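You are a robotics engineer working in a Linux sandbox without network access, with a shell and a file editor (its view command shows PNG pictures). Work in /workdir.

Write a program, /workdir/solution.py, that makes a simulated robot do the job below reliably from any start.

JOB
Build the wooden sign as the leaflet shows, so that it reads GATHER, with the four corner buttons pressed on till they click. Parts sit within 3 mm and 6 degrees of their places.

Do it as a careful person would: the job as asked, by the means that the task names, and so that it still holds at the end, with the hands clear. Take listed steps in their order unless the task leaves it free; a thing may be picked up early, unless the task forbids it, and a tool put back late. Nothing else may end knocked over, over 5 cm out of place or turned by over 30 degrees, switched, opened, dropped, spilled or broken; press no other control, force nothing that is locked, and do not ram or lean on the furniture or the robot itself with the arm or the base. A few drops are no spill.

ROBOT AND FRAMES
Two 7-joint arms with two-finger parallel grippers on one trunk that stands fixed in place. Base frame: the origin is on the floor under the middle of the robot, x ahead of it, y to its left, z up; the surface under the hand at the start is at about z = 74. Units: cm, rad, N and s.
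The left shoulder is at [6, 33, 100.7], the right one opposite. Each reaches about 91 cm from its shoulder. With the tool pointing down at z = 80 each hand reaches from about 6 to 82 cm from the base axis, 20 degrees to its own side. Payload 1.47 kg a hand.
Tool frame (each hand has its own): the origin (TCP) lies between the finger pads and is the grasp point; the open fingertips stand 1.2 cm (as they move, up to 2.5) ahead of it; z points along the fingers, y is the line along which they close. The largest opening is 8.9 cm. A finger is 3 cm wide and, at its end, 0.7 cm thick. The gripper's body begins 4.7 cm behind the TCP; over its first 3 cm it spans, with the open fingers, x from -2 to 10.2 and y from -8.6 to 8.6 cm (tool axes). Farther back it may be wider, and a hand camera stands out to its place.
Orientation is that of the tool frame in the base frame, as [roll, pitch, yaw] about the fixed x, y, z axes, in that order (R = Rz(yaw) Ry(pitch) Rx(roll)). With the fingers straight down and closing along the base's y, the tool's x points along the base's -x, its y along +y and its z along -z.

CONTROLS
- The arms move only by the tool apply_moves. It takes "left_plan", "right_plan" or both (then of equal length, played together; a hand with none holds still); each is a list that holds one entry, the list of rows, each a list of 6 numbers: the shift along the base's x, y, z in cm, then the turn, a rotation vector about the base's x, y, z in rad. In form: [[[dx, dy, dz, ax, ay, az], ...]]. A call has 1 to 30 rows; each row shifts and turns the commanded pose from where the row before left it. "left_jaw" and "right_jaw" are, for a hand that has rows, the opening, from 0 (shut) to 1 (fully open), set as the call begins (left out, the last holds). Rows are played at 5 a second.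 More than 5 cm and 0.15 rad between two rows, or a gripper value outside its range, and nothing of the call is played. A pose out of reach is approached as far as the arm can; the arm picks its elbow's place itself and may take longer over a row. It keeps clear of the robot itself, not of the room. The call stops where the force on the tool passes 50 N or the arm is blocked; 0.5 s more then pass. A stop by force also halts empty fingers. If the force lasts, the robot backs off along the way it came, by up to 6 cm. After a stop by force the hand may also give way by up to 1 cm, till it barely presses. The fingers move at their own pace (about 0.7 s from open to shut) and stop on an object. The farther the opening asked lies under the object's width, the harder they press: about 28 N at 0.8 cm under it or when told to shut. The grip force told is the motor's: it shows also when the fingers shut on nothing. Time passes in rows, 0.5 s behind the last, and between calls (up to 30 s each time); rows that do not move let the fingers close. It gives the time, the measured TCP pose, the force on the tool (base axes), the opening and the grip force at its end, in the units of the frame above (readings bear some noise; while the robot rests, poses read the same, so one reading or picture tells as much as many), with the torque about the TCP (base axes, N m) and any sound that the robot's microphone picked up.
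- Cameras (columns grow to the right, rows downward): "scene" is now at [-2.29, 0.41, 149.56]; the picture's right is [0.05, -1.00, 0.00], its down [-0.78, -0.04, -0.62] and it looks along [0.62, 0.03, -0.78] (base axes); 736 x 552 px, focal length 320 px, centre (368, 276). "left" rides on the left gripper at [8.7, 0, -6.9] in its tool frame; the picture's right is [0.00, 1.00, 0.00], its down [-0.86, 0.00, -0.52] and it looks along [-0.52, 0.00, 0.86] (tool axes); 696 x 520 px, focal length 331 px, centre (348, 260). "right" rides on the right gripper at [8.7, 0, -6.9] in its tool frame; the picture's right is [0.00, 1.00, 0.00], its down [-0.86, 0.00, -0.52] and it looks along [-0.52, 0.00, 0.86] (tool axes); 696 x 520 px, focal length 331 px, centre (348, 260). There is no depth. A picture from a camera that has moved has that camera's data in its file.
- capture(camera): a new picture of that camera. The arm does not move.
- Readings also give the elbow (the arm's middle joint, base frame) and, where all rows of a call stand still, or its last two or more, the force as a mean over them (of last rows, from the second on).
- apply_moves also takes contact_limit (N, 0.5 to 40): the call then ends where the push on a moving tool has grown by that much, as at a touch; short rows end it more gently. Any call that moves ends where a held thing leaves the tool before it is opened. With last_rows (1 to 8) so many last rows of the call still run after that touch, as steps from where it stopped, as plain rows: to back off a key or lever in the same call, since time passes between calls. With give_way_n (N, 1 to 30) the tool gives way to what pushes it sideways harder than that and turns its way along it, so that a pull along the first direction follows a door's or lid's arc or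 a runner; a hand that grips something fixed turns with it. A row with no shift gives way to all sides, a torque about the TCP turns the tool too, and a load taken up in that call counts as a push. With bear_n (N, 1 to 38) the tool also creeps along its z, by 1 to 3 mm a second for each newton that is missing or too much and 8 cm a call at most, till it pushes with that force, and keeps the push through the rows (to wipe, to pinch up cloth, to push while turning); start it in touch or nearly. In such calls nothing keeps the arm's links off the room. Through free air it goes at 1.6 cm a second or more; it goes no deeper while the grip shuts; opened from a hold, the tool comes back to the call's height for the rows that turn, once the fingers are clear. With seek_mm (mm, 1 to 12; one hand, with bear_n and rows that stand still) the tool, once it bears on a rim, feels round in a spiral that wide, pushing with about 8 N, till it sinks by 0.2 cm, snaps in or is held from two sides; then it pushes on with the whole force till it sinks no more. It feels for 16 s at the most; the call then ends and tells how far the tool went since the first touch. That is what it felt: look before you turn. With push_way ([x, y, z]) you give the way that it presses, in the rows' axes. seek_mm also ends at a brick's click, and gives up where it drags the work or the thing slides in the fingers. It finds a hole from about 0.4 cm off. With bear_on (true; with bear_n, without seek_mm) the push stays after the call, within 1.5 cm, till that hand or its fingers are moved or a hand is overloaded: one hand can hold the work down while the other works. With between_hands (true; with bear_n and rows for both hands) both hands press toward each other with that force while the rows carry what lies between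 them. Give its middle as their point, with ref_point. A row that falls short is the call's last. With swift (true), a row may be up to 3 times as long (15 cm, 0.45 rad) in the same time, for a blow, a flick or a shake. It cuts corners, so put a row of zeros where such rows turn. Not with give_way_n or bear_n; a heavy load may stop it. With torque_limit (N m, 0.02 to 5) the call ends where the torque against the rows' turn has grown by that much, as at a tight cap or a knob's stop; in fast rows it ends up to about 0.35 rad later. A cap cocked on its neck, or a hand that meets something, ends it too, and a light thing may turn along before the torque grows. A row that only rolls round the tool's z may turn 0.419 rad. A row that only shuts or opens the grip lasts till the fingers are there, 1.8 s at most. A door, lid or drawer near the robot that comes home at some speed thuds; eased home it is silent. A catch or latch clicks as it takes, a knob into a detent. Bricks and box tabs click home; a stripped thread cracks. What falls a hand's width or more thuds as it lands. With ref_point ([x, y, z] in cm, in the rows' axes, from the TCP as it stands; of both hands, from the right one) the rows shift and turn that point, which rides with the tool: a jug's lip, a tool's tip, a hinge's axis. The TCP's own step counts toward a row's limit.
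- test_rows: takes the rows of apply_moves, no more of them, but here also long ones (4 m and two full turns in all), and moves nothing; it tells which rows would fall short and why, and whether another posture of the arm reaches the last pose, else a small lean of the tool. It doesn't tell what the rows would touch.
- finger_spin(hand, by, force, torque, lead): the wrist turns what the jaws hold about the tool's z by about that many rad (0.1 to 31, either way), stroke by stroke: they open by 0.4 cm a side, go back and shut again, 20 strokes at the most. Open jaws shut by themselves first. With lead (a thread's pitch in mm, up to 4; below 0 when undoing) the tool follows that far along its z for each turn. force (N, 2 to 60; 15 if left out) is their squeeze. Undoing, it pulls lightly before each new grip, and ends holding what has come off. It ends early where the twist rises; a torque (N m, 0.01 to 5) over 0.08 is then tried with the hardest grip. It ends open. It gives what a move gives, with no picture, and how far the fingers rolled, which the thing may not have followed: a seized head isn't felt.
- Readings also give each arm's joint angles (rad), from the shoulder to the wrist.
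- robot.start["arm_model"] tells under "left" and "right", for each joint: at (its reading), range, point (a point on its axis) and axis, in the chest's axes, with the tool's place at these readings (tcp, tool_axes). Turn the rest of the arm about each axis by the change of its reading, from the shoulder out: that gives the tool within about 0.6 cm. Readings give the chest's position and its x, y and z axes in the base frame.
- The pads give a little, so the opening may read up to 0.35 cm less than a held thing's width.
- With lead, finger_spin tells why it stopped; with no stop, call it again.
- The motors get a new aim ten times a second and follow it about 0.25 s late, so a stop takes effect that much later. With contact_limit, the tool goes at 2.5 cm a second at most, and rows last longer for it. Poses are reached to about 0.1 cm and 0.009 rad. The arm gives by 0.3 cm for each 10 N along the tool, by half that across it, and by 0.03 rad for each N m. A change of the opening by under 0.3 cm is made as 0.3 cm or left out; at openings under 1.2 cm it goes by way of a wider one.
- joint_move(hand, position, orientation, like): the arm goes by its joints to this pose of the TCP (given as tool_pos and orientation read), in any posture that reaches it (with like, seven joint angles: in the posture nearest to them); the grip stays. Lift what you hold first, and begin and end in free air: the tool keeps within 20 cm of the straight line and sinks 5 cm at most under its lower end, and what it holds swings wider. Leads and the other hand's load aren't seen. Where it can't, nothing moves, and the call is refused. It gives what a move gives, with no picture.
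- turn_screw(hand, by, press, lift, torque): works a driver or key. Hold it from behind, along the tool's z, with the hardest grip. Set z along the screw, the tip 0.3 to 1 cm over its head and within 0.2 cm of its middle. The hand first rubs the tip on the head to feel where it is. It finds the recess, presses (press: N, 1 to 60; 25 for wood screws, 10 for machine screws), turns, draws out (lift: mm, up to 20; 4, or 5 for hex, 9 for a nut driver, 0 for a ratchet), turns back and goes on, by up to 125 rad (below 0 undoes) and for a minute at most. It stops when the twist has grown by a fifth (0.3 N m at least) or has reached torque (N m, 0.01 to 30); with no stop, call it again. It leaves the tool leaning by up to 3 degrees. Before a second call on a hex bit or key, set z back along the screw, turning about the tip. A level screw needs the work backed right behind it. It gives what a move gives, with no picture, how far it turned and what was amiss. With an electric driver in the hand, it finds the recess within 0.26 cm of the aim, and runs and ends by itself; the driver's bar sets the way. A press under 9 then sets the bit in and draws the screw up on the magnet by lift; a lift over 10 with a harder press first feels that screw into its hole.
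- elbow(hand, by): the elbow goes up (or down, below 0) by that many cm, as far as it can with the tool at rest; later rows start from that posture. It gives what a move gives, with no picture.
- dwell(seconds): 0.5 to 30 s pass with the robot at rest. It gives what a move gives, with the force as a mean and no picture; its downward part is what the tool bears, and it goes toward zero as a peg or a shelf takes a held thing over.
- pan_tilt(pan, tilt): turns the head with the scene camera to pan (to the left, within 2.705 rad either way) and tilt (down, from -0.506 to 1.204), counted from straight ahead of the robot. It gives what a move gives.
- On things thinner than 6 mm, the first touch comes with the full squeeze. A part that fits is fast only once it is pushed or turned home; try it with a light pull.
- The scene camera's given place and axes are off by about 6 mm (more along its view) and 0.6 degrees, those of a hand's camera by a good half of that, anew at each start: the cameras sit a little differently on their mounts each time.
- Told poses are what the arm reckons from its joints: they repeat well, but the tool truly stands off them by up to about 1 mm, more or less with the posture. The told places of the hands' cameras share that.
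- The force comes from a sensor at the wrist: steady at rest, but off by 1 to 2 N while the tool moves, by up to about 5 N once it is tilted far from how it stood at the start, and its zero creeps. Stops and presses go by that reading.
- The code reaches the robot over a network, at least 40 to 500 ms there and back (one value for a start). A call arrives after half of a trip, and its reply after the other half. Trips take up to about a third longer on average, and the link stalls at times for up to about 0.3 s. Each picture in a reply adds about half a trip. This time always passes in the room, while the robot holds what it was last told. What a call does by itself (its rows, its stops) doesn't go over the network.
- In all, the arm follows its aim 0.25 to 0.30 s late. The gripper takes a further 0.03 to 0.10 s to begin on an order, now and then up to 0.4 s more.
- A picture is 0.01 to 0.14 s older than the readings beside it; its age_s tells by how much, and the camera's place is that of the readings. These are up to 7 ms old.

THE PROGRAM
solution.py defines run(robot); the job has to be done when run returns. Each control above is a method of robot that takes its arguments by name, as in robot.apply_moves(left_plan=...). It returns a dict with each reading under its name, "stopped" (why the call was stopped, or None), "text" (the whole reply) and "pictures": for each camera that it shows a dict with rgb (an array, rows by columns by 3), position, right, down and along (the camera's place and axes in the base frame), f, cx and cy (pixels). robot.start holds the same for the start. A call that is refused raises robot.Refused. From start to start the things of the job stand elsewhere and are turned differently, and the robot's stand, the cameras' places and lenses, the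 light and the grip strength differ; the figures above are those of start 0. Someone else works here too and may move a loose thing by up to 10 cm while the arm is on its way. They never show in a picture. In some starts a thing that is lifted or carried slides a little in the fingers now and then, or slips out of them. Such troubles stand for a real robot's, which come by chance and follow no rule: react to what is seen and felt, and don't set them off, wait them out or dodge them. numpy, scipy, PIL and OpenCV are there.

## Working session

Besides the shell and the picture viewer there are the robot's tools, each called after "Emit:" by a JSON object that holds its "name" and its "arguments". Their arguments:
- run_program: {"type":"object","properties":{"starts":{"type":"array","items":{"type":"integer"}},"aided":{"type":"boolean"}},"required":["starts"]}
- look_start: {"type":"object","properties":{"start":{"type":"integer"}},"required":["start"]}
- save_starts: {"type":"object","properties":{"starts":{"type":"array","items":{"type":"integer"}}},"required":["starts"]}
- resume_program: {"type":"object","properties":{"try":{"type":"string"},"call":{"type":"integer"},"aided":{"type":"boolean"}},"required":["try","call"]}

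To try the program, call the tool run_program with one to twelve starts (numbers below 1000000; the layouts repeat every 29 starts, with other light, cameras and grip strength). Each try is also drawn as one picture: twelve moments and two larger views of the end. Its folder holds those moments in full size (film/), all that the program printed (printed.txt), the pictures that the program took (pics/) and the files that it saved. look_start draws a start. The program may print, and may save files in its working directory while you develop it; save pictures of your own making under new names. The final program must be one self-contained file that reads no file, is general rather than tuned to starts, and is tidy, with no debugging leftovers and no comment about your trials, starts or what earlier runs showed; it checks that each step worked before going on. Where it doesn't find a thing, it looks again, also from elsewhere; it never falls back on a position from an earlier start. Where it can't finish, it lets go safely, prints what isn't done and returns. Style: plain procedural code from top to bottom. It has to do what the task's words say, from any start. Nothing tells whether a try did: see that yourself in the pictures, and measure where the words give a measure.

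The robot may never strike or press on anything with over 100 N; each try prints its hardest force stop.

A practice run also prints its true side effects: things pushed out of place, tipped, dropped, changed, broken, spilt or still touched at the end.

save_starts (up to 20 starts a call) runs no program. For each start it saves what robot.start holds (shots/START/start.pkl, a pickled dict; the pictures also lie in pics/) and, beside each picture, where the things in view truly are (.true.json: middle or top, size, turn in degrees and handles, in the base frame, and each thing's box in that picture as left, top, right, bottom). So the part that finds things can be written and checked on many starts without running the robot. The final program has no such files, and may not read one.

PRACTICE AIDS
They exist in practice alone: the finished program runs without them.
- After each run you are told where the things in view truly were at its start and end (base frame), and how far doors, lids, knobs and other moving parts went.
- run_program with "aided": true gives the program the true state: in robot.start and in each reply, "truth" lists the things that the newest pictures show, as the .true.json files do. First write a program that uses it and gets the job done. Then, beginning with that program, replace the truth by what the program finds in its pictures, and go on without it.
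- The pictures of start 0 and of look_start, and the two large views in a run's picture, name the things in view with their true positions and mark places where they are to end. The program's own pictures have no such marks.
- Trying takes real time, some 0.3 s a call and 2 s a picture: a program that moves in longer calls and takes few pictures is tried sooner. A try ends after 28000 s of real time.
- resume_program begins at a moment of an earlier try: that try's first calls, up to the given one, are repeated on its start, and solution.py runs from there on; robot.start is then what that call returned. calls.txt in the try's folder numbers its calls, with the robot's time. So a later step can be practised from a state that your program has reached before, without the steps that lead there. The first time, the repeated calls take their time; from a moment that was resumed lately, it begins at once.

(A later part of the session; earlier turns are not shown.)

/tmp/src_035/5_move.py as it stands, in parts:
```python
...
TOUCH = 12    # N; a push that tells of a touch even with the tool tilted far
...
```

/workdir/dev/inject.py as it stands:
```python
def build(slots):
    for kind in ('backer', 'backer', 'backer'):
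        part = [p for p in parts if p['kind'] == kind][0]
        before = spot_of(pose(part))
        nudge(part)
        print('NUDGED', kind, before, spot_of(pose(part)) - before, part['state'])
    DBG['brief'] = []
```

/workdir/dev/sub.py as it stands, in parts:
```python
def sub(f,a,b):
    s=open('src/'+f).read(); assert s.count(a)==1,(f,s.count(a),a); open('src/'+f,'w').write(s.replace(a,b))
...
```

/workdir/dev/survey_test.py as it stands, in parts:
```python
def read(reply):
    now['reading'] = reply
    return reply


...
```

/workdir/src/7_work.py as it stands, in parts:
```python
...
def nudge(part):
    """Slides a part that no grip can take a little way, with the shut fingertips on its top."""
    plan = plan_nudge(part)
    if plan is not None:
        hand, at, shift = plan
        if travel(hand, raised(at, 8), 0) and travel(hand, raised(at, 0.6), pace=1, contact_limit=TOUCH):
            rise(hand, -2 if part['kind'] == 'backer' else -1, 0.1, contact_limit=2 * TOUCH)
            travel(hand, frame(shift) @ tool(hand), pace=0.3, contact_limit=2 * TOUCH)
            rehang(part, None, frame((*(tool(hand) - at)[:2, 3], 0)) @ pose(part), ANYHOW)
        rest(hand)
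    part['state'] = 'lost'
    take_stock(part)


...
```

Emit:
{"name": "run_program", "arguments": {"starts": [9,14]}}

```text
start 9: the program ran to its end; ended at 294 s after 129 calls; force stops 0; side effects: none; picture: runs/038_start9/film.png
truly, at the start (base frame, cm): sign backer middle [76.8, 11.3, 76.2], turned -91.0 degrees; teal slat middle [69.5, 33.6, 74.5], turned 5.0 degrees; long frame rail middle [49.8, 2.8, 74.8], turned -88.0 degrees; short frame rail middle [71.6, -9.3, 74.8], turned -91.0 degrees; teal slat middle [60.7, 59.3, 74.5], turned -36.0 degrees; long frame rail middle [57.0, 10.6, 74.8], turned -98.0 degrees; short frame rail middle [83.0, -20.3, 74.8], turned -162.0 degrees; red letter middle [59.2, -19.5, 74.8], turned -34.0 degrees; orange letter middle [57.3, -11.3, 74.8], turned 169.0 degrees; yellow letter middle [67.4, -15.7, 74.8], turned -93.0 degrees; green letter middle [68.9, -27.3, 74.8], turned -82.0 degrees; blue letter middle [77.4, -34.9, 74.8], turned 59.0 degrees; purple letter middle [54.2, -34.8, 74.8], turned -72.0 degrees; white slat middle [64.7, 43.7, 74.8], turned -180.0 degrees; gold corner button middle [58.1, -25.8, 74.8], turned -18.0 degrees; gold corner button middle [45.4, -4.8, 74.8], turned -92.0 degrees
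truly, at the end (base frame, cm): sign backer middle [68.3, 9.7, 76.2], turned -89.0 degrees; teal slat middle [69.5, 33.6, 74.5], turned 5.0 degrees; long frame rail middle [49.8, 2.8, 74.8], turned -88.0 degrees; short frame rail middle [71.6, -9.3, 74.8], turned -91.0 degrees; teal slat middle [60.7, 59.3, 74.5], turned -36.0 degrees; long frame rail middle [57.0, 10.6, 74.8], turned -98.0 degrees; short frame rail middle [83.0, -20.3, 74.8], turned -162.0 degrees; red letter middle [59.2, -19.5, 74.8], turned -34.0 degrees; orange letter middle [57.3, -11.3, 74.8], turned 169.0 degrees; yellow letter middle [67.4, -15.7, 74.8], turned -93.0 degrees; green letter middle [68.9, -27.3, 74.8], turned -82.0 degrees; blue letter middle [77.4, -34.9, 74.8], turned 59.0 degrees; purple letter middle [54.2, -34.8, 74.8], turned -72.0 degrees; white slat middle [64.7, 43.7, 74.8], turned -180.0 degrees; gold corner button middle [58.1, -25.8, 74.8], turned -18.0 degrees; gold corner button middle [45.4, -4.8, 74.8], turned -92.0 degrees
NUDGED backer [76.84  11.326 -1.58 ] [-2.829  0.786  0.045] loose
NUDGED backer [74.012 12.113 -1.536] [-3.244 -0.114 -0.069] loose
NUDGED backer [70.767 11.999 -1.604] [-2.477 -2.253  0.042] loose
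Not done: white slat, teal slat, teal slat, long rail, long rail, short rail, short rail, button, button, button, button, G, A, T, H, E, R

placed 0 pics 40 cpu 48

start 14: the program ran to its end; ended at 282 s after 129 calls; force stops 0; side effects: none; picture: runs/038_start14/film.png
truly, at the start (base frame, cm): sign backer middle [74.1, 11.5, 76.2], turned -90.0 degrees; teal slat middle [59.9, 10.8, 74.5], turned -94.0 degrees; long frame rail middle [45.5, 17.6, 74.8], turned -89.0 degrees; short frame rail middle [60.1, -39.9, 74.8], turned 46.0 degrees; teal slat middle [66.7, 56.6, 74.5], turned -180.0 degrees; long frame rail middle [50.9, 18.9, 74.8], turned -85.0 degrees; short frame rail middle [68.3, -19.0, 74.8], turned -88.0 degrees; red letter middle [46.4, -3.7, 74.8], turned -165.0 degrees; orange letter middle [55.5, -20.3, 74.8], turned -69.0 degrees; yellow letter middle [63.0, -27.3, 74.8], turned 100.0 degrees; green letter middle [55.2, -28.0, 74.8], turned -77.0 degrees; blue letter middle [47.3, -38.9, 74.8], turned 111.0 degrees; purple letter middle [45.5, -25.2, 74.8], turned 174.0 degrees; white slat middle [62.4, 43.4, 74.8], turned -2.0 degrees; gold corner button middle [71.0, -14.6, 74.8], turned -38.0 degrees; gold corner button middle [67.2, -10.1, 74.8], turned 0.0 degrees
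truly, at the end (base frame, cm): sign backer middle [73.3, 18.3, 76.2], turned -90.0 degrees; teal slat middle [59.9, 10.8, 74.5], turned -94.0 degrees; long frame rail middle [45.5, 17.6, 74.8], turned -89.0 degrees; short frame rail middle [60.1, -39.9, 74.8], turned 46.0 degrees; teal slat middle [66.7, 56.6, 74.5], turned -180.0 degrees; long frame rail middle [50.9, 18.9, 74.8], turned -85.0 degrees; short frame rail middle [68.3, -19.0, 74.8], turned -88.0 degrees; red letter middle [46.4, -3.7, 74.8], turned -165.0 degrees; orange letter middle [55.5, -20.3, 74.8], turned -69.0 degrees; yellow letter middle [63.0, -27.3, 74.8], turned 100.0 degrees; green letter middle [55.2, -28.0, 74.8], turned -77.0 degrees; blue letter middle [47.3, -38.9, 74.8], turned 111.0 degrees; purple letter middle [45.5, -25.2, 74.8], turned 174.0 degrees; white slat middle [62.4, 43.4, 74.8], turned -2.0 degrees; gold corner button middle [71.0, -14.6, 74.8], turned -38.0 degrees; gold corner button middle [67.2, -10.1, 74.8], turned 0.0 degrees
NUDGED backer [73.991 11.434 -1.578] [-0.947  3.297 -0.018] loose
NUDGED backer [73.044 14.731 -1.595] [-0.01   3.46   0.017] loose
NUDGED backer [73.034 18.192 -1.579] [ 0.146 -0.024  0.   ] loose
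Not done: white slat, teal slat, teal slat, long rail, long rail, short rail, short rail, button, button, button, button, G, A, T, H, E, R

placed 0 pics 40 cpu 51
```

```bash
cd /workdir; for s in 9 14; do grep -A3 "NUDGE \(backer\|white\)" runs/038_start$s/dbg.txt | cut -c1-220; done
```

```text
   90 #44 NUDGE backer [76.84  11.326 -1.58 ] ('left', array([77.275, 11.327, 77.671]), array([ 0.389, -0.   , -0.921]), array([-3.381,  0.906,  0.   ]))
  128 #46   play left 8 [ 0.095 -0.013 -7.449 -0.001 -0.    -0.006] {'contact_limit': 12} z 78.34 F [-0.1, -0.1, -0.3] T [0.02, -0.04, 0.0] w 0.0 
  133 #47   play left 21 [ 0.  0. -2.  0.  0.  0.] {'contact_limit': 24} z 77.75 F [-5.4, 1.5, 16.1] T [0.11, 0.23, 0.01] w 0.0 
  137 #48   play left 12 [-3.381  0.906  0.     0.     0.     0.   ] {'contact_limit': 24} z 77.73 F [4.5, -2.8, 14.4] T [-0.01, -0.07, 0.01] w 0.0 
--
  173 #71 NUDGE backer [74.012 12.113 -1.536] ('left', array([74.446, 12.113, 77.667]), array([ 0.389, -0.   , -0.921]), array([-3.5,  0. ,  0. ]))
  184 #73   play left 8 [ 0.066  0.093 -7.393 -0.001  0.002 -0.002] {'contact_limit': 12} z 78.35 F [0.0, -0.7, -0.5] T [0.08, -0.03, 0.04] w 0.0 
  190 #74   play left 21 [ 0.  0. -2.  0.  0.  0.] {'contact_limit': 24} z 77.73 F [-5.8, 1.5, 16.7] T [0.15, 0.2, 0.02] w 0.0 
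  193 #75   play left 12 [-3.5  0.   0.   0.   0.  -0. ] {'contact_limit': 24} z 77.76 F [5.1, 0.4, 14.0] T [0.1, -0.12, 0.01] w 0.0 
--
  230 #98 NUDGE backer [70.767 11.999 -1.604] ('left', array([70.767, 11.999, 77.271]), array([ 0., -0., -1.]), array([-2.475, -2.475,  0.   ]))
  241 #100   play left 8 [ 0.017  0.079 -7.339 -0.004  0.004 -0.002] {'contact_limit': 12} z 77.81 F [0.2, -0.5, -0.6] T [0.07, 0.02, 0.0] w 0.0 
  246 #101   play left 21 [ 0.  0. -2.  0.  0.  0.] {'contact_limit': 24} z 77.36 F [-7.0, 1.9, 20.4] T [0.15, 0.37, -0.02] w 0.0 
  250 #102   play left 12 [-2.475 -2.475  0.     0.    -0.    -0.   ] {'contact_limit': 24} z 77.36 F [4.4, 4.0, 16.9] T [0.18, 0.15, -0.07] w 0.0 
   86 #44 NUDGE backer [73.991 11.434 -1.578] ('left', array([74.426, 11.434, 77.626]), array([ 0.389, -0.   , -0.921]), array([-0.906,  3.381,  0.   ]))
  123 #46   play left 8 [-0.044  0.104 -7.374  0.003  0.005 -0.002] {'contact_limit': 12} z 78.26 F [-0.8, -1.0, -0.3] T [0.14, -0.13, 0.07] w 0.0 
  129 #47   play left 21 [ 0.  0. -2.  0.  0.  0.] {'contact_limit': 24} z 77.68 F [-8.0, 1.6, 17.2] T [0.2, 0.18, 0.08] w 0.0 
  132 #48   play left 12 [-0.906  3.381  0.     0.    -0.    -0.   ] {'contact_limit': 24} z 77.69 F [1.8, -2.9, 13.9] T [0.11, -0.11, 0.1] w 0.0 
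--
  166 #71 NUDGE backer [73.044 14.731 -1.595] ('left', array([73.044, 14.732, 77.232]), array([-0.,  0., -1.]), array([0. , 3.5, 0. ]))
  178 #73   play left 8 [-0.016 -0.028 -7.418  0.002  0.005 -0.003] {'contact_limit': 12} z 77.84 F [-0.1, 0.0, 0.1] T [0.01, -0.03, 0.01] w 0.0 
  184 #74   play left 21 [ 0.  0. -2.  0.  0.  0.] {'contact_limit': 24} z 77.3 F [-9.5, 2.0, 20.5] T [0.13, 0.14, 0.01] w 0.0 
  187 #75   play left 12 [ 0.   3.5  0.  -0.   0.  -0. ] {'contact_limit': 24} z 77.33 F [1.6, -5.0, 15.9] T [0.01, -0.06, 0.1] w 0.0 
--
  222 #98 NUDGE backer [73.034 18.192 -1.579] ('left', array([73.034, 18.192, 77.23 ]), array([ 0., -0., -1.]), array([0. , 3.5, 0. ]))
  233 #100   play left 8 [-0.036  0.062 -7.49  -0.002 -0.003 -0.002] {'contact_limit': 12} z 77.76 F [-0.1, 0.0, 0.2] T [0.0, -0.02, 0.01] w 0.0 
  238 #101   play left 21 [ 0.  0. -2.  0.  0.  0.] {'contact_limit': 24} z 77.31 F [-0.3, -0.2, 2.4] T [0.02, 0.01, 0.0] w 0.0 stopped in row 23 (left hand): the force on the tool changed by as much as 
  242 #102   play left 12 [ 0.   3.5  0.  -0.  -0.   0. ] {'contact_limit': 24} z 77.34 F [0.0, -1.2, 2.9] T [-0.03, 0.05, 0.03] w 0.0 
```

```bash
cd /workdir; rm dev/inject.py; cat > /tmp/e.py <<'E'
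exec(open('dev/sub.py').read())
sub('7_work.py',"else -1, 0.1, contact_limit=2 * TOUCH)\n","else -1, 0.1, contact_limit=3 * TOUCH)\n")
E
python /tmp/e.py; sh dev/mk.sh final; export OMP_NUM_THREADS=1 OPENBLAS_NUM_THREADS=1
TAG=a python dev/sim.py "range(0,29,2)" "range(10)" move > /tmp/a.txt 2>&1 &
TAG=b python dev/sim.py "range(1,29,2)" "range(10)" move > /tmp/b.txt 2>&1; wait; cut -c1-170 /tmp/a.txt /tmp/b.txt
```

```text
1851 solution.py
Still running in the background as job /tmp/bash_jobs.1000/a81989d831dc (pid 11202).
```

```bash
cat /tmp/bash_jobs.1000/a81989d831dc/stdout; cd /workdir; awk 'length>120' solution.py | wc -l; grep -n "DBG\|open(\|pickle\|print(" solution.py; python -m pyflakes solution.py 2>&1 | head; cp -r src /tmp/src_039; sed -n 1,212p src/3_see.py
```

```text
1851 solution.py
stuck 0 of 150
9 1 ok [57.     4.    -1.396] moved:ba p:lo p:lo p:sh p:A NODRAW NUDGE:ba draw p:sh 18s
17 4 ok [58.    -4.    -1.571] moved:te p:lo p:sh p:R draw NUDGE:te 9s
stuck 0 of 140
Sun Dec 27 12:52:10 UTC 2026
0
524:def footprint(kind, spot):
543:            paint(grid, footprint(part['kind'], spot_of(pose(part))))
576:        paint(inside, footprint(kind, (0, 0, angle)), np.full(2, -radius * CELL))
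1273:        paint(grid, footprint('backer', start + s * (end - start)))
1844:            print('Found no backer, or no place for it that both hands reach.')
1846:        print('The robot refused a call:', refusal)
1851:    print('Not done: ' + ', '.join(undone) if undone else 'The sign is built and reads GATHER.')
python3.13: No module named pyflakes
# ---------------------------------------------------------------- pictures and edge fits

def told_camera(picture):
    axes = np.c_[picture['right'], picture['down'], picture['along']]
    return frame(picture['position'], turn_of(axes))


def tint_of(red, green, blue):
    """The tint that goes with these logarithms of the three colours."""
    return np.stack([red - green, blue - green, np.maximum(np.maximum(red, green), blue)], -1)


def make_view(hand, picture, opening):
    """A picture, as a node for the tool's pose with the images that the searches need."""
    image = cv2.GaussianBlur(picture['rgb'].astype(np.float32), (0, 0), 0.7)
    gx, gy = cv2.Scharr(image, -1, 1, 0) / 32, cv2.Scharr(image, -1, 0, 1) / 32
    level = cv2.GaussianBlur(image.mean(2), (0, 0), 2) + 30
    slopes = np.dstack([(gx * gx).sum(2), (gx * gy).sum(2), (gy * gy).sum(2), level])
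    xx, xy, yy, _ = cv2.split(cv2.GaussianBlur(slopes, (0, 0), 1.2))
    grain = np.dstack([xx - yy, 2 * xy]) / (xx + yy + (0.04 * level) ** 2)[..., None]
    tint = tint_of(*cv2.split(np.log(image + 4)))
    at = told_camera(picture) @ inv(now['mounts'][hand]['home'])
    return node(at, ARM, hand=hand, focal=picture['f'], opening=opening,
                centre=np.array([picture['cx'], picture['cy']], float),
                slopes=np.float16(slopes), grain=np.float16(grain), tint=np.float16(tint))


def camera(view):
    return pose(view) @ pose(now['mounts'][view['hand']])


def project(view, points):
    seen = apply(inv(camera(view)), points)
    return seen[..., :2] / np.maximum(seen[..., 2:], 1e-3) * view['focal'] + view['centre']


def sample(image, pixels):
    """The image's values at these places, zero outside it."""
    places = pixels.reshape(-1, 2).clip(-9, 9999) - 0.5
    low = places.min(0, initial=9999).clip(0, np.subtract(image.shape[1::-1], 1)).astype(int)
    high = np.maximum(places.max(0, initial=0).astype(int), low) + 2
    window = image[low[1]:high[1], low[0]:high[0]].astype(np.float32, copy=False)
    padded = np.pad(np.float32(places - low), ((0, 1024 - len(places) % 1024), (0, 0))).reshape(-1, 1024, 2)
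    values = cv2.remap(window, padded, None, cv2.INTER_LINEAR)
    return values.reshape(padded.size // 2, -1)[:len(places)].reshape(pixels.shape[:-1] + image.shape[2:])


def hand_boxes(opening):
    """Fingers, knuckles and body of a gripper in its tool frame."""
    tip, half = fingertip(opening), opening / 2
    boxes = [box(3.8, 6.5, -14, -4.7)]
    for s in (-1, 1):
        boxes += [box(1.55, 0.4, tip - 1.2, tip, 0, s * (half + 0.4)),
                  box(1.6, 0.7, tip - 4.5, tip - 1, 0, s * (half + 0.7)),
                  box(1.9, 1.4, -4.7, tip - 3.6, 0, s * (half + 1.4)),
                  box(1.2, 2.8, -4.7, tip - 5.2, 0, s * (half + 2.8))]
    return np.array(boxes)


def fingertip(opening):
    """How far the fingertips stand ahead of the TCP."""
    return np.sqrt(5.5 ** 2 - (opening / 2 - 0.87) ** 2) - 3


def hidden(eye, points, solids):
    """Which points lie behind one of the solids, each a pose with its boxes."""
    behind = np.zeros(len(points), bool)
    for T, boxes in solids:
        local = apply(inv(T), points)
        ray = apply(inv(T), eye) - local + 1e-9
        for low, high in boxes:
            one, two = (low + 0.03 - local) / ray, (high - 0.03 - local) / ray
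            enter, leave = np.minimum(one, two).max(1), np.maximum(one, two).min(1)
            behind |= (leave > np.maximum(enter, 0.004)) & (enter < 1)
    return behind


def solids_but(part, view):
    """What may hide this part: the parts that stand near it or high, and the grippers."""
    solids = [(pose(view), hand_boxes(view['opening']))]
    for other in parts:
        if other is part or other['state'] == 'lost':
            continue
        if other['state'] == 'held' and other['parent'] is not view:
            solids.append((pose(other['parent']), hand_boxes(other['parent']['opening'])))
        if other['state'] != 'loose' or part['state'] != 'loose' or other['kind'] == 'backer':
            solids.append((pose(other), SHAPES[other['kind']]['boxes'][:5]))
    if part['state'] == 'held' and part['parent'] is not view:
        solids.append((pose(part['parent']), hand_boxes(part['parent']['opening'])))
    return solids


def showing(view, part):
    """The edge samples that this view should show of the part, with their pixels and normals."""
    form, T, eye = SHAPES[part['kind']], pose(part), camera(view)[:3, 3]
    edges = form['edges']
    ray = apply(inv(T), eye) - edges[:, :3]
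    ray /= norm(ray, axis=1)[:, None]
    one, two = (edges[:, 6:9] * ray).sum(1) > 0, (edges[:, 9:12] * ray).sum(1) > 0
    edges = edges[((one ^ two) | one & two & (edges[:, 12] > 0)) & (abs((edges[:, 3:6] * ray).sum(1)) < 0.97)]
    pixels = project(view, apply(T, edges[:, :3]))
    edges = edges[(abs(pixels - view['centre']) < view['centre'] - 6).all(1)]
    if len(edges):
        edges = edges[~hidden(eye, apply(T, edges[:, :3]), solids_but(part, view) + [(T, form['boxes'])])]
    points = apply(T, edges[:, :3])
    pixels = project(view, points)
    along = project(view, points + 0.01 * edges[:, 3:6] @ T[:3, :3].T) - pixels
    return points, pixels, np.c_[-along[:, 1], along[:, 0]] / norm(along, axis=1)[:, None]


def measure(view, part, reach):
    """For each edge sample: its point, how many pixels off the picture's edge lies, how clear
    that edge is, and how the sample's pixel goes along the normal as its point moves."""
    points, pixels, normals = showing(view, part)
    steps = np.arange(-reach - 1, reach + 1.01, 0.5)
    xx, xy, yy, level = np.moveaxis(sample(view['slopes'], pixels[:, None] + steps[:, None] * normals[:, None]), 2, 0)
    a, b = normals[:, :1], normals[:, 1:]
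    across = np.maximum(xx * a * a + 2 * xy * a * b + yy * b * b, 0)
    slope = np.sqrt(across)
    clear = np.clip((slope / (level + 1e-6) - 0.015) / 0.05, 0, 1) * (across > 0.7 * (xx + yy))
    peak = np.zeros(slope.shape)
    peak[:, 2:-2] = (slope[:, 2:-2] >= slope[:, 1:-3]) & (slope[:, 2:-2] > slope[:, 3:-1])
    merit = peak * clear * slope / (slope + 0.05 * level + 1e-6) * np.exp(-0.5 * (steps / reach) ** 2)
    each, best = np.arange(len(points)), merit.argmax(1).clip(2, len(steps) - 3)
    before, top, after = slope[each, best - 2], slope[each, best], slope[each, best + 2]
    off = steps[best] + np.clip((after - before) / np.maximum(4 * top - 2 * before - 2 * after, 1e-6), -0.5, 0.5)
    C = camera(view)
    seen = apply(inv(C), points)
    rate = np.c_[normals, -(normals * seen[:, :2]).sum(1) / seen[:, 2]] * view['focal'] / seen[:, 2:]
    return points, off, (peak * clear)[each, best], rate @ C[:3, :3].T


def leverage(T, points, rates):
    """How the samples' pixels go as they are twisted in frame T."""
    local = rates @ T[:3, :3]
    return np.c_[local, np.cross(apply(inv(T), points), local)]


def fit(views, things, free, reaches=(4, 2.5, 1.5, 1.5)):
    """Shifts the free nodes till the things' edges lie on those in the views."""
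    column = {id(n): 6 * i for i, n in enumerate(free)}
    stiffness = np.concatenate([n['slack'] for n in free]) ** -2.0
    for reach in reaches:
        batches = []
        for view in views:
            for part in things:
                points, off, weight, rates = measure(view, part, reach)
                links, link = [(view, -1, pose(view)), (now['mounts'][view['hand']], -1, camera(view))], part
                while link is not None:
                    links.append((link, 1, pose(link)))
                    link = link['parent']
                levers = {}
                for link, sign, T in links:
                    if id(link) in column:
                        levers[column[id(link)]] = levers.get(column[id(link)], 0) + sign * leverage(T, points, rates)
                if levers and len(points):
                    index = np.concatenate([np.arange(c, c + 6) for c in levers])
                    batches.append((index, np.hstack(list(levers.values())), off, weight))
        shifts = np.concatenate([n['shift'] for n in free])
        step = np.zeros(len(shifts))
        for _ in range(5):
            normal, pull = np.diag(stiffness), -stiffness * shifts
            for index, J, off, weight in batches:
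                weighted = J.T * (weight / (1 + ((off - J @ step[index]) / (0.35 * reach)) ** 2))
                normal[np.ix_(index, index)] += weighted @ J
                pull[index] += weighted @ off
            step = np.linalg.solve(normal, pull)
        for n, change in zip(free, step.reshape(-1, 6)):
            n['shift'] = n['shift'] + change


def members(part):
    """The part with all that is fitted on it."""
    return [part] + [other for other in parts if other['state'] == 'placed' and other['parent'] is part]


def agreement(views, part, lengthwise=True):
    """The share of the part's edges that the views bear out, for the worse of its x and y, or its y alone."""
    found, total = np.zeros(2), np.full(2, 2.0)
    for view in views:
        for member in members(part):
            blur = 2 if member['kind'] == 'button' else 1
            _, off, weight, rates = measure(view, member, 1 + blur)
            share = (rates @ pose(part)[:3, :2] / norm(rates, axis=1)[:, None]) ** 2
            found += ((weight > 0.1) & (abs(off) < blur)) @ share
            total += share.sum(0)
    return (found / total)[0 if lengthwise else 1:].min()


def best_pose(views, part, bases, shifts):
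    """Of the poses `base @ twist(shift)`, the one whose edges run most like the views' grain."""
    moves = np.array([twist(shift) for shift in shifts])
    scores = np.zeros((len(bases), len(moves)))
    for score, T in zip(scores, bases):
        rehang(part, None, T, LYING)
        count = 20
        for view in views:
            points, _, normals = map(np.vstack, zip(*[showing(view, member) for member in members(part)]))
            thin = 1 + len(points) // 400
            local, (a, b) = apply(inv(T), points[::thin]), normals[::thin].T
            moved = apply(T, local @ moves[:, :3, :3].transpose(0, 2, 1) + moves[:, None, :3, 3])
            score += (sample(view['grain'], project(view, moved)) * np.c_[a * a - b * b, 2 * a * b]).sum((1, 2))
            count += len(local)
        score /= count
    base, move = np.unravel_index(scores.argmax(), scores.shape)
    return bases[base] @ moves[move]


def lattice(*axes):
    return np.stack(np.meshgrid(*axes, indexing='ij'), -1).reshape(-1, len(axes))
```

Emit:
{"name": "run_program", "arguments": {"starts": [330,331,332,334,335,336,337,415]}}

```text
start 330: the program ran to its end; ended at 1567 s after 768 calls; force stops 0; side effects: none; picture: runs/039_start330/film.png
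truly, at the start (base frame, cm): sign backer middle [70.4, 4.2, 76.2], turned -85.0 degrees; teal slat middle [65.6, 29.4, 74.5], turned -5.0 degrees; long frame rail middle [44.5, 9.5, 74.8], turned -98.0 degrees; short frame rail middle [66.7, -18.3, 74.8], turned -83.0 degrees; teal slat middle [63.2, 51.0, 74.5], turned -159.0 degrees; long frame rail middle [51.7, 6.0, 74.8], turned -90.0 degrees; short frame rail middle [74.4, -28.9, 74.8], turned -75.0 degrees; red letter middle [68.4, -39.6, 74.8], turned -155.0 degrees; orange letter middle [49.1, -40.1, 74.8], turned 172.0 degrees; yellow letter middle [42.5, -40.4, 74.8], turned -85.0 degrees; green letter middle [43.1, -13.0, 74.8], turned 110.0 degrees; blue letter middle [51.6, -15.8, 74.8], turned -145.0 degrees; purple letter middle [46.3, -24.8, 74.8], turned -61.0 degrees; white slat middle [65.8, 37.9, 74.8], turned -1.0 degrees; gold corner button middle [57.3, 5.9, 74.8], turned -88.0 degrees; gold corner button middle [78.9, -17.6, 74.8], turned -26.0 degrees
truly, at the end (base frame, cm): sign backer middle [52.5, 6.1, 76.2], turned -80.0 degrees; teal slat middle [47.6, 5.2, 75.4], turned -80.0 degrees; long frame rail middle [46.1, 4.9, 76.7], turned -80.0 degrees; short frame rail middle [55.2, -8.7, 76.7], turned -80.0 degrees; teal slat middle [57.4, 7.0, 75.4], turned 100.0 degrees; long frame rail middle [58.9, 7.3, 76.7], turned 100.0 degrees; short frame rail middle [49.8, 20.9, 76.7], turned -80.0 degrees; red letter middle [50.4, 17.4, 76.7], turned -80.0 degrees; orange letter middle [51.2, 12.9, 76.7], turned -80.0 degrees; yellow letter middle [52.1, 8.3, 76.7], turned -80.0 degrees; green letter middle [52.9, 3.8, 76.7], turned -80.0 degrees; blue letter middle [53.7, -0.8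, 76.7], turned -80.0 degrees; purple letter middle [54.6, -5.3, 76.7], turned -80.0 degrees; white slat middle [52.5, 6.1, 75.7], turned -80.0 degrees; gold corner button middle [56.2, 22.0, 78.4], turned 24.0 degrees; gold corner button middle [61.6, -7.5, 78.4], turned -97.0 degrees
The sign is built and reads GATHER.

start 331: the program ran to its end; ended at 1459 s after 746 calls; force stops 0; side effects: none; picture: runs/039_start331/film.png
truly, at the start (base frame, cm): sign backer middle [64.3, 10.5, 76.2], turned -93.0 degrees; teal slat middle [63.1, 35.1, 74.5], turned -176.0 degrees; long frame rail middle [44.4, 11.4, 74.8], turned -96.0 degrees; short frame rail middle [65.8, -9.2, 74.8], turned -89.0 degrees; teal slat middle [69.9, 60.5, 74.5], turned -159.0 degrees; long frame rail middle [50.7, 13.0, 74.8], turned -87.0 degrees; short frame rail middle [77.5, 0.5, 74.8], turned -8.0 degrees; red letter middle [44.9, -10.1, 74.8], turned 140.0 degrees; orange letter middle [57.8, -41.2, 74.8], turned -2.0 degrees; yellow letter middle [61.2, -17.9, 74.8], turned 107.0 degrees; green letter middle [55.9, -33.8, 74.8], turned 84.0 degrees; blue letter middle [88.7, -19.6, 74.8], turned -23.0 degrees; purple letter middle [72.8, -41.0, 74.8], turned 151.0 degrees; white slat middle [61.0, 45.8, 74.8], turned 6.0 degrees; gold corner button middle [65.1, -29.7, 74.8], turned -56.0 degrees; gold corner button middle [82.5, -28.4, 74.8], turned 107.0 degrees
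truly, at the end (base frame, cm): sign backer middle [57.2, 4.3, 76.2], turned -90.0 degrees; teal slat middle [62.2, 4.3, 75.4], turned 90.0 degrees; long frame rail middle [63.7, 4.3, 76.7], turned 90.0 degrees; short frame rail middle [57.2, 19.3, 76.7], turned -90.0 degrees; teal slat middle [52.1, 4.3, 75.4], turned -90.0 degrees; long frame rail middle [50.6, 4.3, 76.7], turned -90.0 degrees; short frame rail middle [57.2, -10.7, 76.7], turned -90.0 degrees; red letter middle [57.2, 15.8, 76.7], turned -90.0 degrees; orange letter middle [57.2, 11.2, 76.7], turned -90.0 degrees; yellow letter middle [57.2, 6.6, 76.7], turned -90.0 degrees; green letter middle [57.2, 2.0, 76.7], turned -90.0 degrees; blue letter middle [57.2, -2.6, 76.7], turned -90.0 degrees; purple letter middle [57.2, -7.2, 76.7], turned -90.0 degrees; white slat middle [57.2, 4.3, 75.7], turned -90.0 degrees; gold corner button middle [50.7, 19.3, 78.4], turned -58.0 degrees; gold corner button middle [63.7, -10.7, 78.4], turned 58.0 degrees
The sign is built and reads GATHER.

start 332: the program ran to its end; ended at 1204 s after 772 calls; force stops 0; side effects: none; picture: runs/039_start332/film.png
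truly, at the start (base frame, cm): sign backer middle [67.8, 9.2, 76.2], turned -92.0 degrees; teal slat middle [60.2, 29.5, 74.5], turned 0.0 degrees; long frame rail middle [41.8, 6.1, 74.8], turned -95.0 degrees; short frame rail middle [80.5, -16.0, 74.8], turned 173.0 degrees; teal slat middle [57.7, 50.4, 74.5], turned 7.0 degrees; long frame rail middle [51.1, 3.4, 74.8], turned 75.0 degrees; short frame rail middle [74.4, -16.8, 74.8], turned 2.0 degrees; red letter middle [45.4, -43.1, 74.8], turned -65.0 degrees; orange letter middle [47.4, -30.8, 74.8], turned -84.0 degrees; yellow letter middle [81.4, -28.5, 74.8], turned 141.0 degrees; green letter middle [69.5, -28.4, 74.8], turned 98.0 degrees; blue letter middle [56.9, -40.9, 74.8], turned -75.0 degrees; purple letter middle [67.6, -12.7, 74.8], turned -123.0 degrees; white slat middle [66.1, 38.0, 74.8], turned -6.0 degrees; gold corner button middle [61.0, -20.0, 74.8], turned -76.0 degrees; gold corner button middle [52.4, -19.0, 74.8], turned 98.0 degrees
truly, at the end (base frame, cm): sign backer middle [52.9, 2.1, 76.2], turned -90.0 degrees; teal slat middle [57.9, 2.2, 75.4], turned 90.0 degrees; long frame rail middle [59.4, 2.2, 76.7], turned -90.0 degrees; short frame rail middle [52.9, -12.8, 76.7], turned -90.0 degrees; teal slat middle [47.9, 2.1, 75.4], turned -90.0 degrees; long frame rail middle [46.4, 2.1, 76.7], turned 90.0 degrees; short frame rail middle [52.8, 17.2, 76.7], turned -90.0 degrees; red letter middle [52.8, 13.7, 76.7], turned -90.0 degrees; orange letter middle [52.9, 9.1, 76.7], turned -90.0 degrees; yellow letter middle [52.9, 4.5, 76.7], turned -90.0 degrees; green letter middle [53.0, -0.1, 76.7], turned -90.0 degrees; blue letter middle [53.0, -4.7, 76.7], turned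 -90.0 degrees; purple letter middle [53.0, -9.3, 76.7], turned -90.0 degrees; white slat middle [52.9, 2.2, 75.7], turned -90.0 degrees; gold corner button middle [46.3, 17.1, 78.4], turned -100.0 degrees; gold corner button middle [46.5, -12.9, 78.4], turned 81.0 degrees
The sign is built and reads GATHER.

start 334: the program ran to its end; ended at 1268 s after 729 calls; force stops 0; side effects: none; picture: runs/039_start334/film.png
truly, at the start (base frame, cm): sign backer middle [67.3, -0.2, 76.2], turned -92.0 degrees; teal slat middle [70.5, 23.1, 74.5], turned 1.0 degrees; long frame rail middle [49.9, 4.8, 74.8], turned -85.0 degrees; short frame rail middle [55.7, -47.8, 74.8], turned 78.0 degrees; teal slat middle [63.7, 48.1, 74.5], turned 163.0 degrees; long frame rail middle [56.7, -0.8, 74.8], turned -90.0 degrees; short frame rail middle [78.1, -30.0, 74.8], turned 82.0 degrees; red letter middle [59.9, -30.8, 74.8], turned -80.0 degrees; orange letter middle [57.2, -20.9, 74.8], turned 84.0 degrees; yellow letter middle [73.7, -40.6, 74.8], turned 153.0 degrees; green letter middle [51.8, -37.9, 74.8], turned -101.0 degrees; blue letter middle [65.6, -21.5, 74.8], turned -72.0 degrees; purple letter middle [50.3, -28.7, 74.8], turned -84.0 degrees; white slat middle [68.5, 33.4, 74.8], turned -9.0 degrees; gold corner button middle [79.6, -35.8, 74.8], turned -62.0 degrees; gold corner button middle [80.7, -17.0, 74.8], turned 179.0 degrees
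truly, at the end (base frame, cm): sign backer middle [54.2, 2.2, 76.2], turned -89.0 degrees; teal slat middle [59.3, 2.4, 75.4], turned 91.0 degrees; long frame rail middle [60.8, 2.4, 76.7], turned -89.0 degrees; short frame rail middle [54.0, 17.2, 76.7], turned 91.0 degrees; teal slat middle [49.3, 2.2, 75.4], turned -89.0 degrees; long frame rail middle [47.7, 2.1, 76.7], turned -89.0 degrees; short frame rail middle [54.6, -12.8, 76.7], turned 91.0 degrees; red letter middle [54.0, 13.7, 76.7], turned -89.0 degrees; orange letter middle [54.1, 9.1, 76.7], turned -89.0 degrees; yellow letter middle [54.2, 4.5, 76.7], turned -89.0 degrees; green letter middle [54.3, -0.1, 76.7], turned -89.0 degrees; blue letter middle [54.5, -4.7, 76.7], turned -89.0 degrees; purple letter middle [54.6, -9.3, 76.7], turned -89.0 degrees; white slat middle [54.3, 2.2, 75.7], turned -89.0 degrees; gold corner button middle [60.4, 17.4, 78.4], turned -51.0 degrees; gold corner button middle [48.1, -12.9, 78.4], turned 140.0 degrees
The sign is built and reads GATHER.

start 335: the program ran to its end; ended at 1374 s after 859 calls; force stops 0; side effects: none; picture: runs/039_start335/film.png
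truly, at the start (base frame, cm): sign backer middle [65.7, 3.3, 76.2], turned -91.0 degrees; teal slat middle [60.2, 24.5, 74.5], turned 0.0 degrees; long frame rail middle [44.4, 1.9, 74.8], turned -92.0 degrees; short frame rail middle [73.0, -20.2, 74.8], turned -108.0 degrees; teal slat middle [64.1, 43.3, 74.5], turned -16.0 degrees; long frame rail middle [49.0, 1.7, 74.8], turned -88.0 degrees; short frame rail middle [73.3, -32.5, 74.8], turned 39.0 degrees; red letter middle [78.3, -7.9, 74.8], turned 41.0 degrees; orange letter middle [54.9, -22.8, 74.8], turned -95.0 degrees; yellow letter middle [58.3, -39.4, 74.8], turned 165.0 degrees; green letter middle [57.3, -30.4, 74.8], turned 110.0 degrees; blue letter middle [44.8, -45.5, 74.8], turned -141.0 degrees; purple letter middle [45.0, -34.1, 74.8], turned -114.0 degrees; white slat middle [57.6, 31.3, 74.8], turned -1.0 degrees; gold corner button middle [51.3, -31.1, 74.8], turned -178.0 degrees; gold corner button middle [41.1, -18.9, 74.8], turned 92.0 degrees
truly, at the end (base frame, cm): sign backer middle [55.1, -0.1, 76.2], turned -90.0 degrees; teal slat middle [60.1, -0.1, 75.4], turned 90.0 degrees; long frame rail middle [48.6, 0.0, 76.7], turned -90.0 degrees; short frame rail middle [55.1, 15.0, 76.7], turned -90.0 degrees; teal slat middle [50.1, 0.0, 75.4], turned -90.0 degrees; long frame rail middle [61.7, -0.1, 76.7], turned -90.0 degrees; short frame rail middle [55.1, -15.0, 76.7], turned 90.0 degrees; red letter middle [55.1, 11.5, 76.7], turned -90.0 degrees; orange letter middle [55.2, 6.9, 76.7], turned -90.0 degrees; yellow letter middle [55.2, 2.3, 76.7], turned -90.0 degrees; green letter middle [55.2, -2.3, 76.7], turned -90.0 degrees; blue letter middle [55.2, -6.9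, 76.7], turned -90.0 degrees; purple letter middle [55.2, -11.5, 76.7], turned -90.0 degrees; white slat middle [55.1, 0.0, 75.7], turned -90.0 degrees; gold corner button middle [48.7, 14.9, 78.4], turned 142.0 degrees; gold corner button middle [61.7, 14.9, 78.4], turned 134.0 degrees
The sign is built and reads GATHER.

start 336: the program ran to its end; ended at 1296 s after 809 calls; force stops 0; side effects: none; picture: runs/039_start336/film.png
truly, at the start (base frame, cm): sign backer middle [63.3, 17.2, 76.2], turned -84.0 degrees; teal slat middle [66.3, 42.4, 74.5], turned 9.0 degrees; long frame rail middle [46.7, 19.2, 74.8], turned -93.0 degrees; short frame rail middle [59.3, -11.5, 74.8], turned 3.0 degrees; teal slat middle [66.3, 63.5, 74.5], turned 177.0 degrees; long frame rail middle [51.7, 16.0, 74.8], turned -90.0 degrees; short frame rail middle [63.6, -23.4, 74.8], turned 91.0 degrees; red letter middle [77.6, -9.3, 74.8], turned 33.0 degrees; orange letter middle [61.1, -30.7, 74.8], turned 162.0 degrees; yellow letter middle [48.2, -23.4, 74.8], turned -138.0 degrees; green letter middle [43.4, -13.1, 74.8], turned 29.0 degrees; blue letter middle [77.5, 9.6, 74.8], turned -111.0 degrees; purple letter middle [52.4, -9.1, 74.8], turned -54.0 degrees; white slat middle [57.4, 54.0, 74.8], turned -5.0 degrees; gold corner button middle [43.5, -1.8, 74.8], turned 36.0 degrees; gold corner button middle [46.7, -35.0, 74.8], turned 106.0 degrees
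truly, at the end (base frame, cm): sign backer middle [57.2, -2.0, 76.2], turned -90.0 degrees; teal slat middle [52.2, -2.0, 75.4], turned -90.0 degrees; long frame rail middle [63.8, -2.0, 76.7], turned 90.0 degrees; short frame rail middle [57.2, 13.0, 76.7], turned -90.0 degrees; teal slat middle [62.2, -1.9, 75.4], turned 90.0 degrees; long frame rail middle [50.7, -2.0, 76.7], turned -90.0 degrees; short frame rail middle [57.3, -17.0, 76.7], turned 90.0 degrees; red letter middle [57.2, 9.6, 76.7], turned -89.0 degrees; orange letter middle [57.2, 5.0, 76.7], turned -90.0 degrees; yellow letter middle [57.3, 0.4, 76.7], turned -90.0 degrees; green letter middle [57.3, -4.2, 76.7], turned -90.0 degrees; blue letter middle [57.3, -8.8, 76.7], turned -90.0 degrees; purple letter middle [57.3, -13.4, 76.7], turned -90.0 degrees; white slat middle [57.2, -2.0, 75.7], turned -90.0 degrees; gold corner button middle [63.7, 13.0, 78.4], turned 15.0 degrees; gold corner button middle [50.8, -17.0, 78.4], turned 69.0 degrees
The sign is built and reads GATHER.

start 337: the program ran to its end; ended at 1256 s after 781 calls; force stops 0; side effects: none; picture: runs/039_start337/film.png
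truly, at the start (base frame, cm): sign backer middle [66.2, -4.0, 76.2], turned -90.0 degrees; teal slat middle [59.9, 21.9, 74.5], turned -8.0 degrees; long frame rail middle [44.9, -4.2, 74.8], turned -87.0 degrees; short frame rail middle [78.9, -21.7, 74.8], turned 173.0 degrees; teal slat middle [79.2, 42.1, 74.5], turned 176.0 degrees; long frame rail middle [49.8, -2.9, 74.8], turned -91.0 degrees; short frame rail middle [78.9, -45.5, 74.8], turned -8.0 degrees; red letter middle [68.2, -28.5, 74.8], turned 12.0 degrees; orange letter middle [45.7, -24.2, 74.8], turned 82.0 degrees; yellow letter middle [55.9, -29.9, 74.8], turned 162.0 degrees; green letter middle [43.9, -47.4, 74.8], turned 150.0 degrees; blue letter middle [61.4, -55.7, 74.8], turned 136.0 degrees; purple letter middle [58.3, -44.5, 74.8], turned -150.0 degrees; white slat middle [61.5, 33.1, 74.8], turned 3.0 degrees; gold corner button middle [53.8, -7.6, 74.8], turned -178.0 degrees; gold corner button middle [62.4, -24.5, 74.8], turned -19.0 degrees
truly, at the end (base frame, cm): sign backer middle [57.3, -6.1, 76.2], turned -80.0 degrees; teal slat middle [62.2, -5.2, 75.4], turned 100.0 degrees; long frame rail middle [63.7, -5.0, 76.7], turned 100.0 degrees; short frame rail middle [54.8, 8.7, 76.7], turned 100.0 degrees; teal slat middle [52.3, -6.9, 75.4], turned -80.0 degrees; long frame rail middle [50.9, -7.2, 76.7], turned 100.0 degrees; short frame rail middle [59.8, -20.9, 76.7], turned 100.0 degrees; red letter middle [55.4, 5.2, 76.7], turned -81.0 degrees; orange letter middle [56.2, 0.6, 76.7], turned -80.0 degrees; yellow letter middle [57.0, -3.9, 76.7], turned -80.0 degrees; green letter middle [57.7, -8.4, 76.7], turned -80.0 degrees; blue letter middle [58.5, -13.0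, 76.7], turned -80.0 degrees; purple letter middle [59.3, -17.5, 76.7], turned -80.0 degrees; white slat middle [57.3, -6.2, 75.7], turned -80.0 degrees; gold corner button middle [66.2, -19.8, 78.4], turned -163.0 degrees; gold corner button middle [48.4, 7.6, 78.4], turned -10.0 degrees
The sign is built and reads GATHER.

start 415: the program ran to its end; ended at 1484 s after 925 calls; force stops 0; side effects: none; picture: runs/039_start415/film.png
truly, at the start (base frame, cm): sign backer middle [76.8, 11.3, 76.2], turned -91.0 degrees; teal slat middle [69.5, 33.6, 74.5], turned 5.0 degrees; long frame rail middle [49.8, 2.8, 74.8], turned -88.0 degrees; short frame rail middle [71.6, -9.3, 74.8], turned -91.0 degrees; teal slat middle [60.7, 59.3, 74.5], turned -36.0 degrees; long frame rail middle [57.0, 10.6, 74.8], turned -98.0 degrees; short frame rail middle [83.0, -20.3, 74.8], turned -162.0 degrees; red letter middle [59.2, -19.5, 74.8], turned -34.0 degrees; orange letter middle [57.3, -11.3, 74.8], turned 169.0 degrees; yellow letter middle [67.4, -15.7, 74.8], turned -93.0 degrees; green letter middle [68.9, -27.3, 74.8], turned -82.0 degrees; blue letter middle [77.4, -34.9, 74.8], turned 59.0 degrees; purple letter middle [54.2, -34.8, 74.8], turned -72.0 degrees; white slat middle [64.7, 43.7, 74.8], turned -180.0 degrees; gold corner button middle [58.1, -25.8, 74.8], turned -18.0 degrees; gold corner button middle [45.4, -4.8, 74.8], turned -92.0 degrees
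truly, at the end (base frame, cm): sign backer middle [56.6, -5.8, 76.2], turned -78.0 degrees; teal slat middle [51.7, -6.8, 75.4], turned -78.0 degrees; long frame rail middle [50.2, -7.2, 76.7], turned 102.0 degrees; short frame rail middle [53.6, 8.8, 76.7], turned -78.0 degrees; teal slat middle [61.5, -4.8, 75.4], turned 102.0 degrees; long frame rail middle [63.0, -4.5, 76.7], turned 102.0 degrees; short frame rail middle [59.7, -20.5, 76.7], turned -78.0 degrees; red letter middle [54.3, 5.4, 76.7], turned -79.0 degrees; orange letter middle [55.2, 0.8, 76.7], turned -78.0 degrees; yellow letter middle [56.2, -3.6, 76.7], turned -78.0 degrees; green letter middle [57.0, -8.1, 76.7], turned -78.0 degrees; blue letter middle [58.0, -12.6, 76.7], turned -78.0 degrees; purple letter middle [59.0, -17.2, 76.7], turned -78.0 degrees; white slat middle [56.6, -5.9, 75.7], turned -78.0 degrees; gold corner button middle [47.2, 7.5, 78.4], turned -18.0 degrees; gold corner button middle [60.0, 10.2, 78.4], turned -136.0 degrees
The sign is built and reads GATHER.
```

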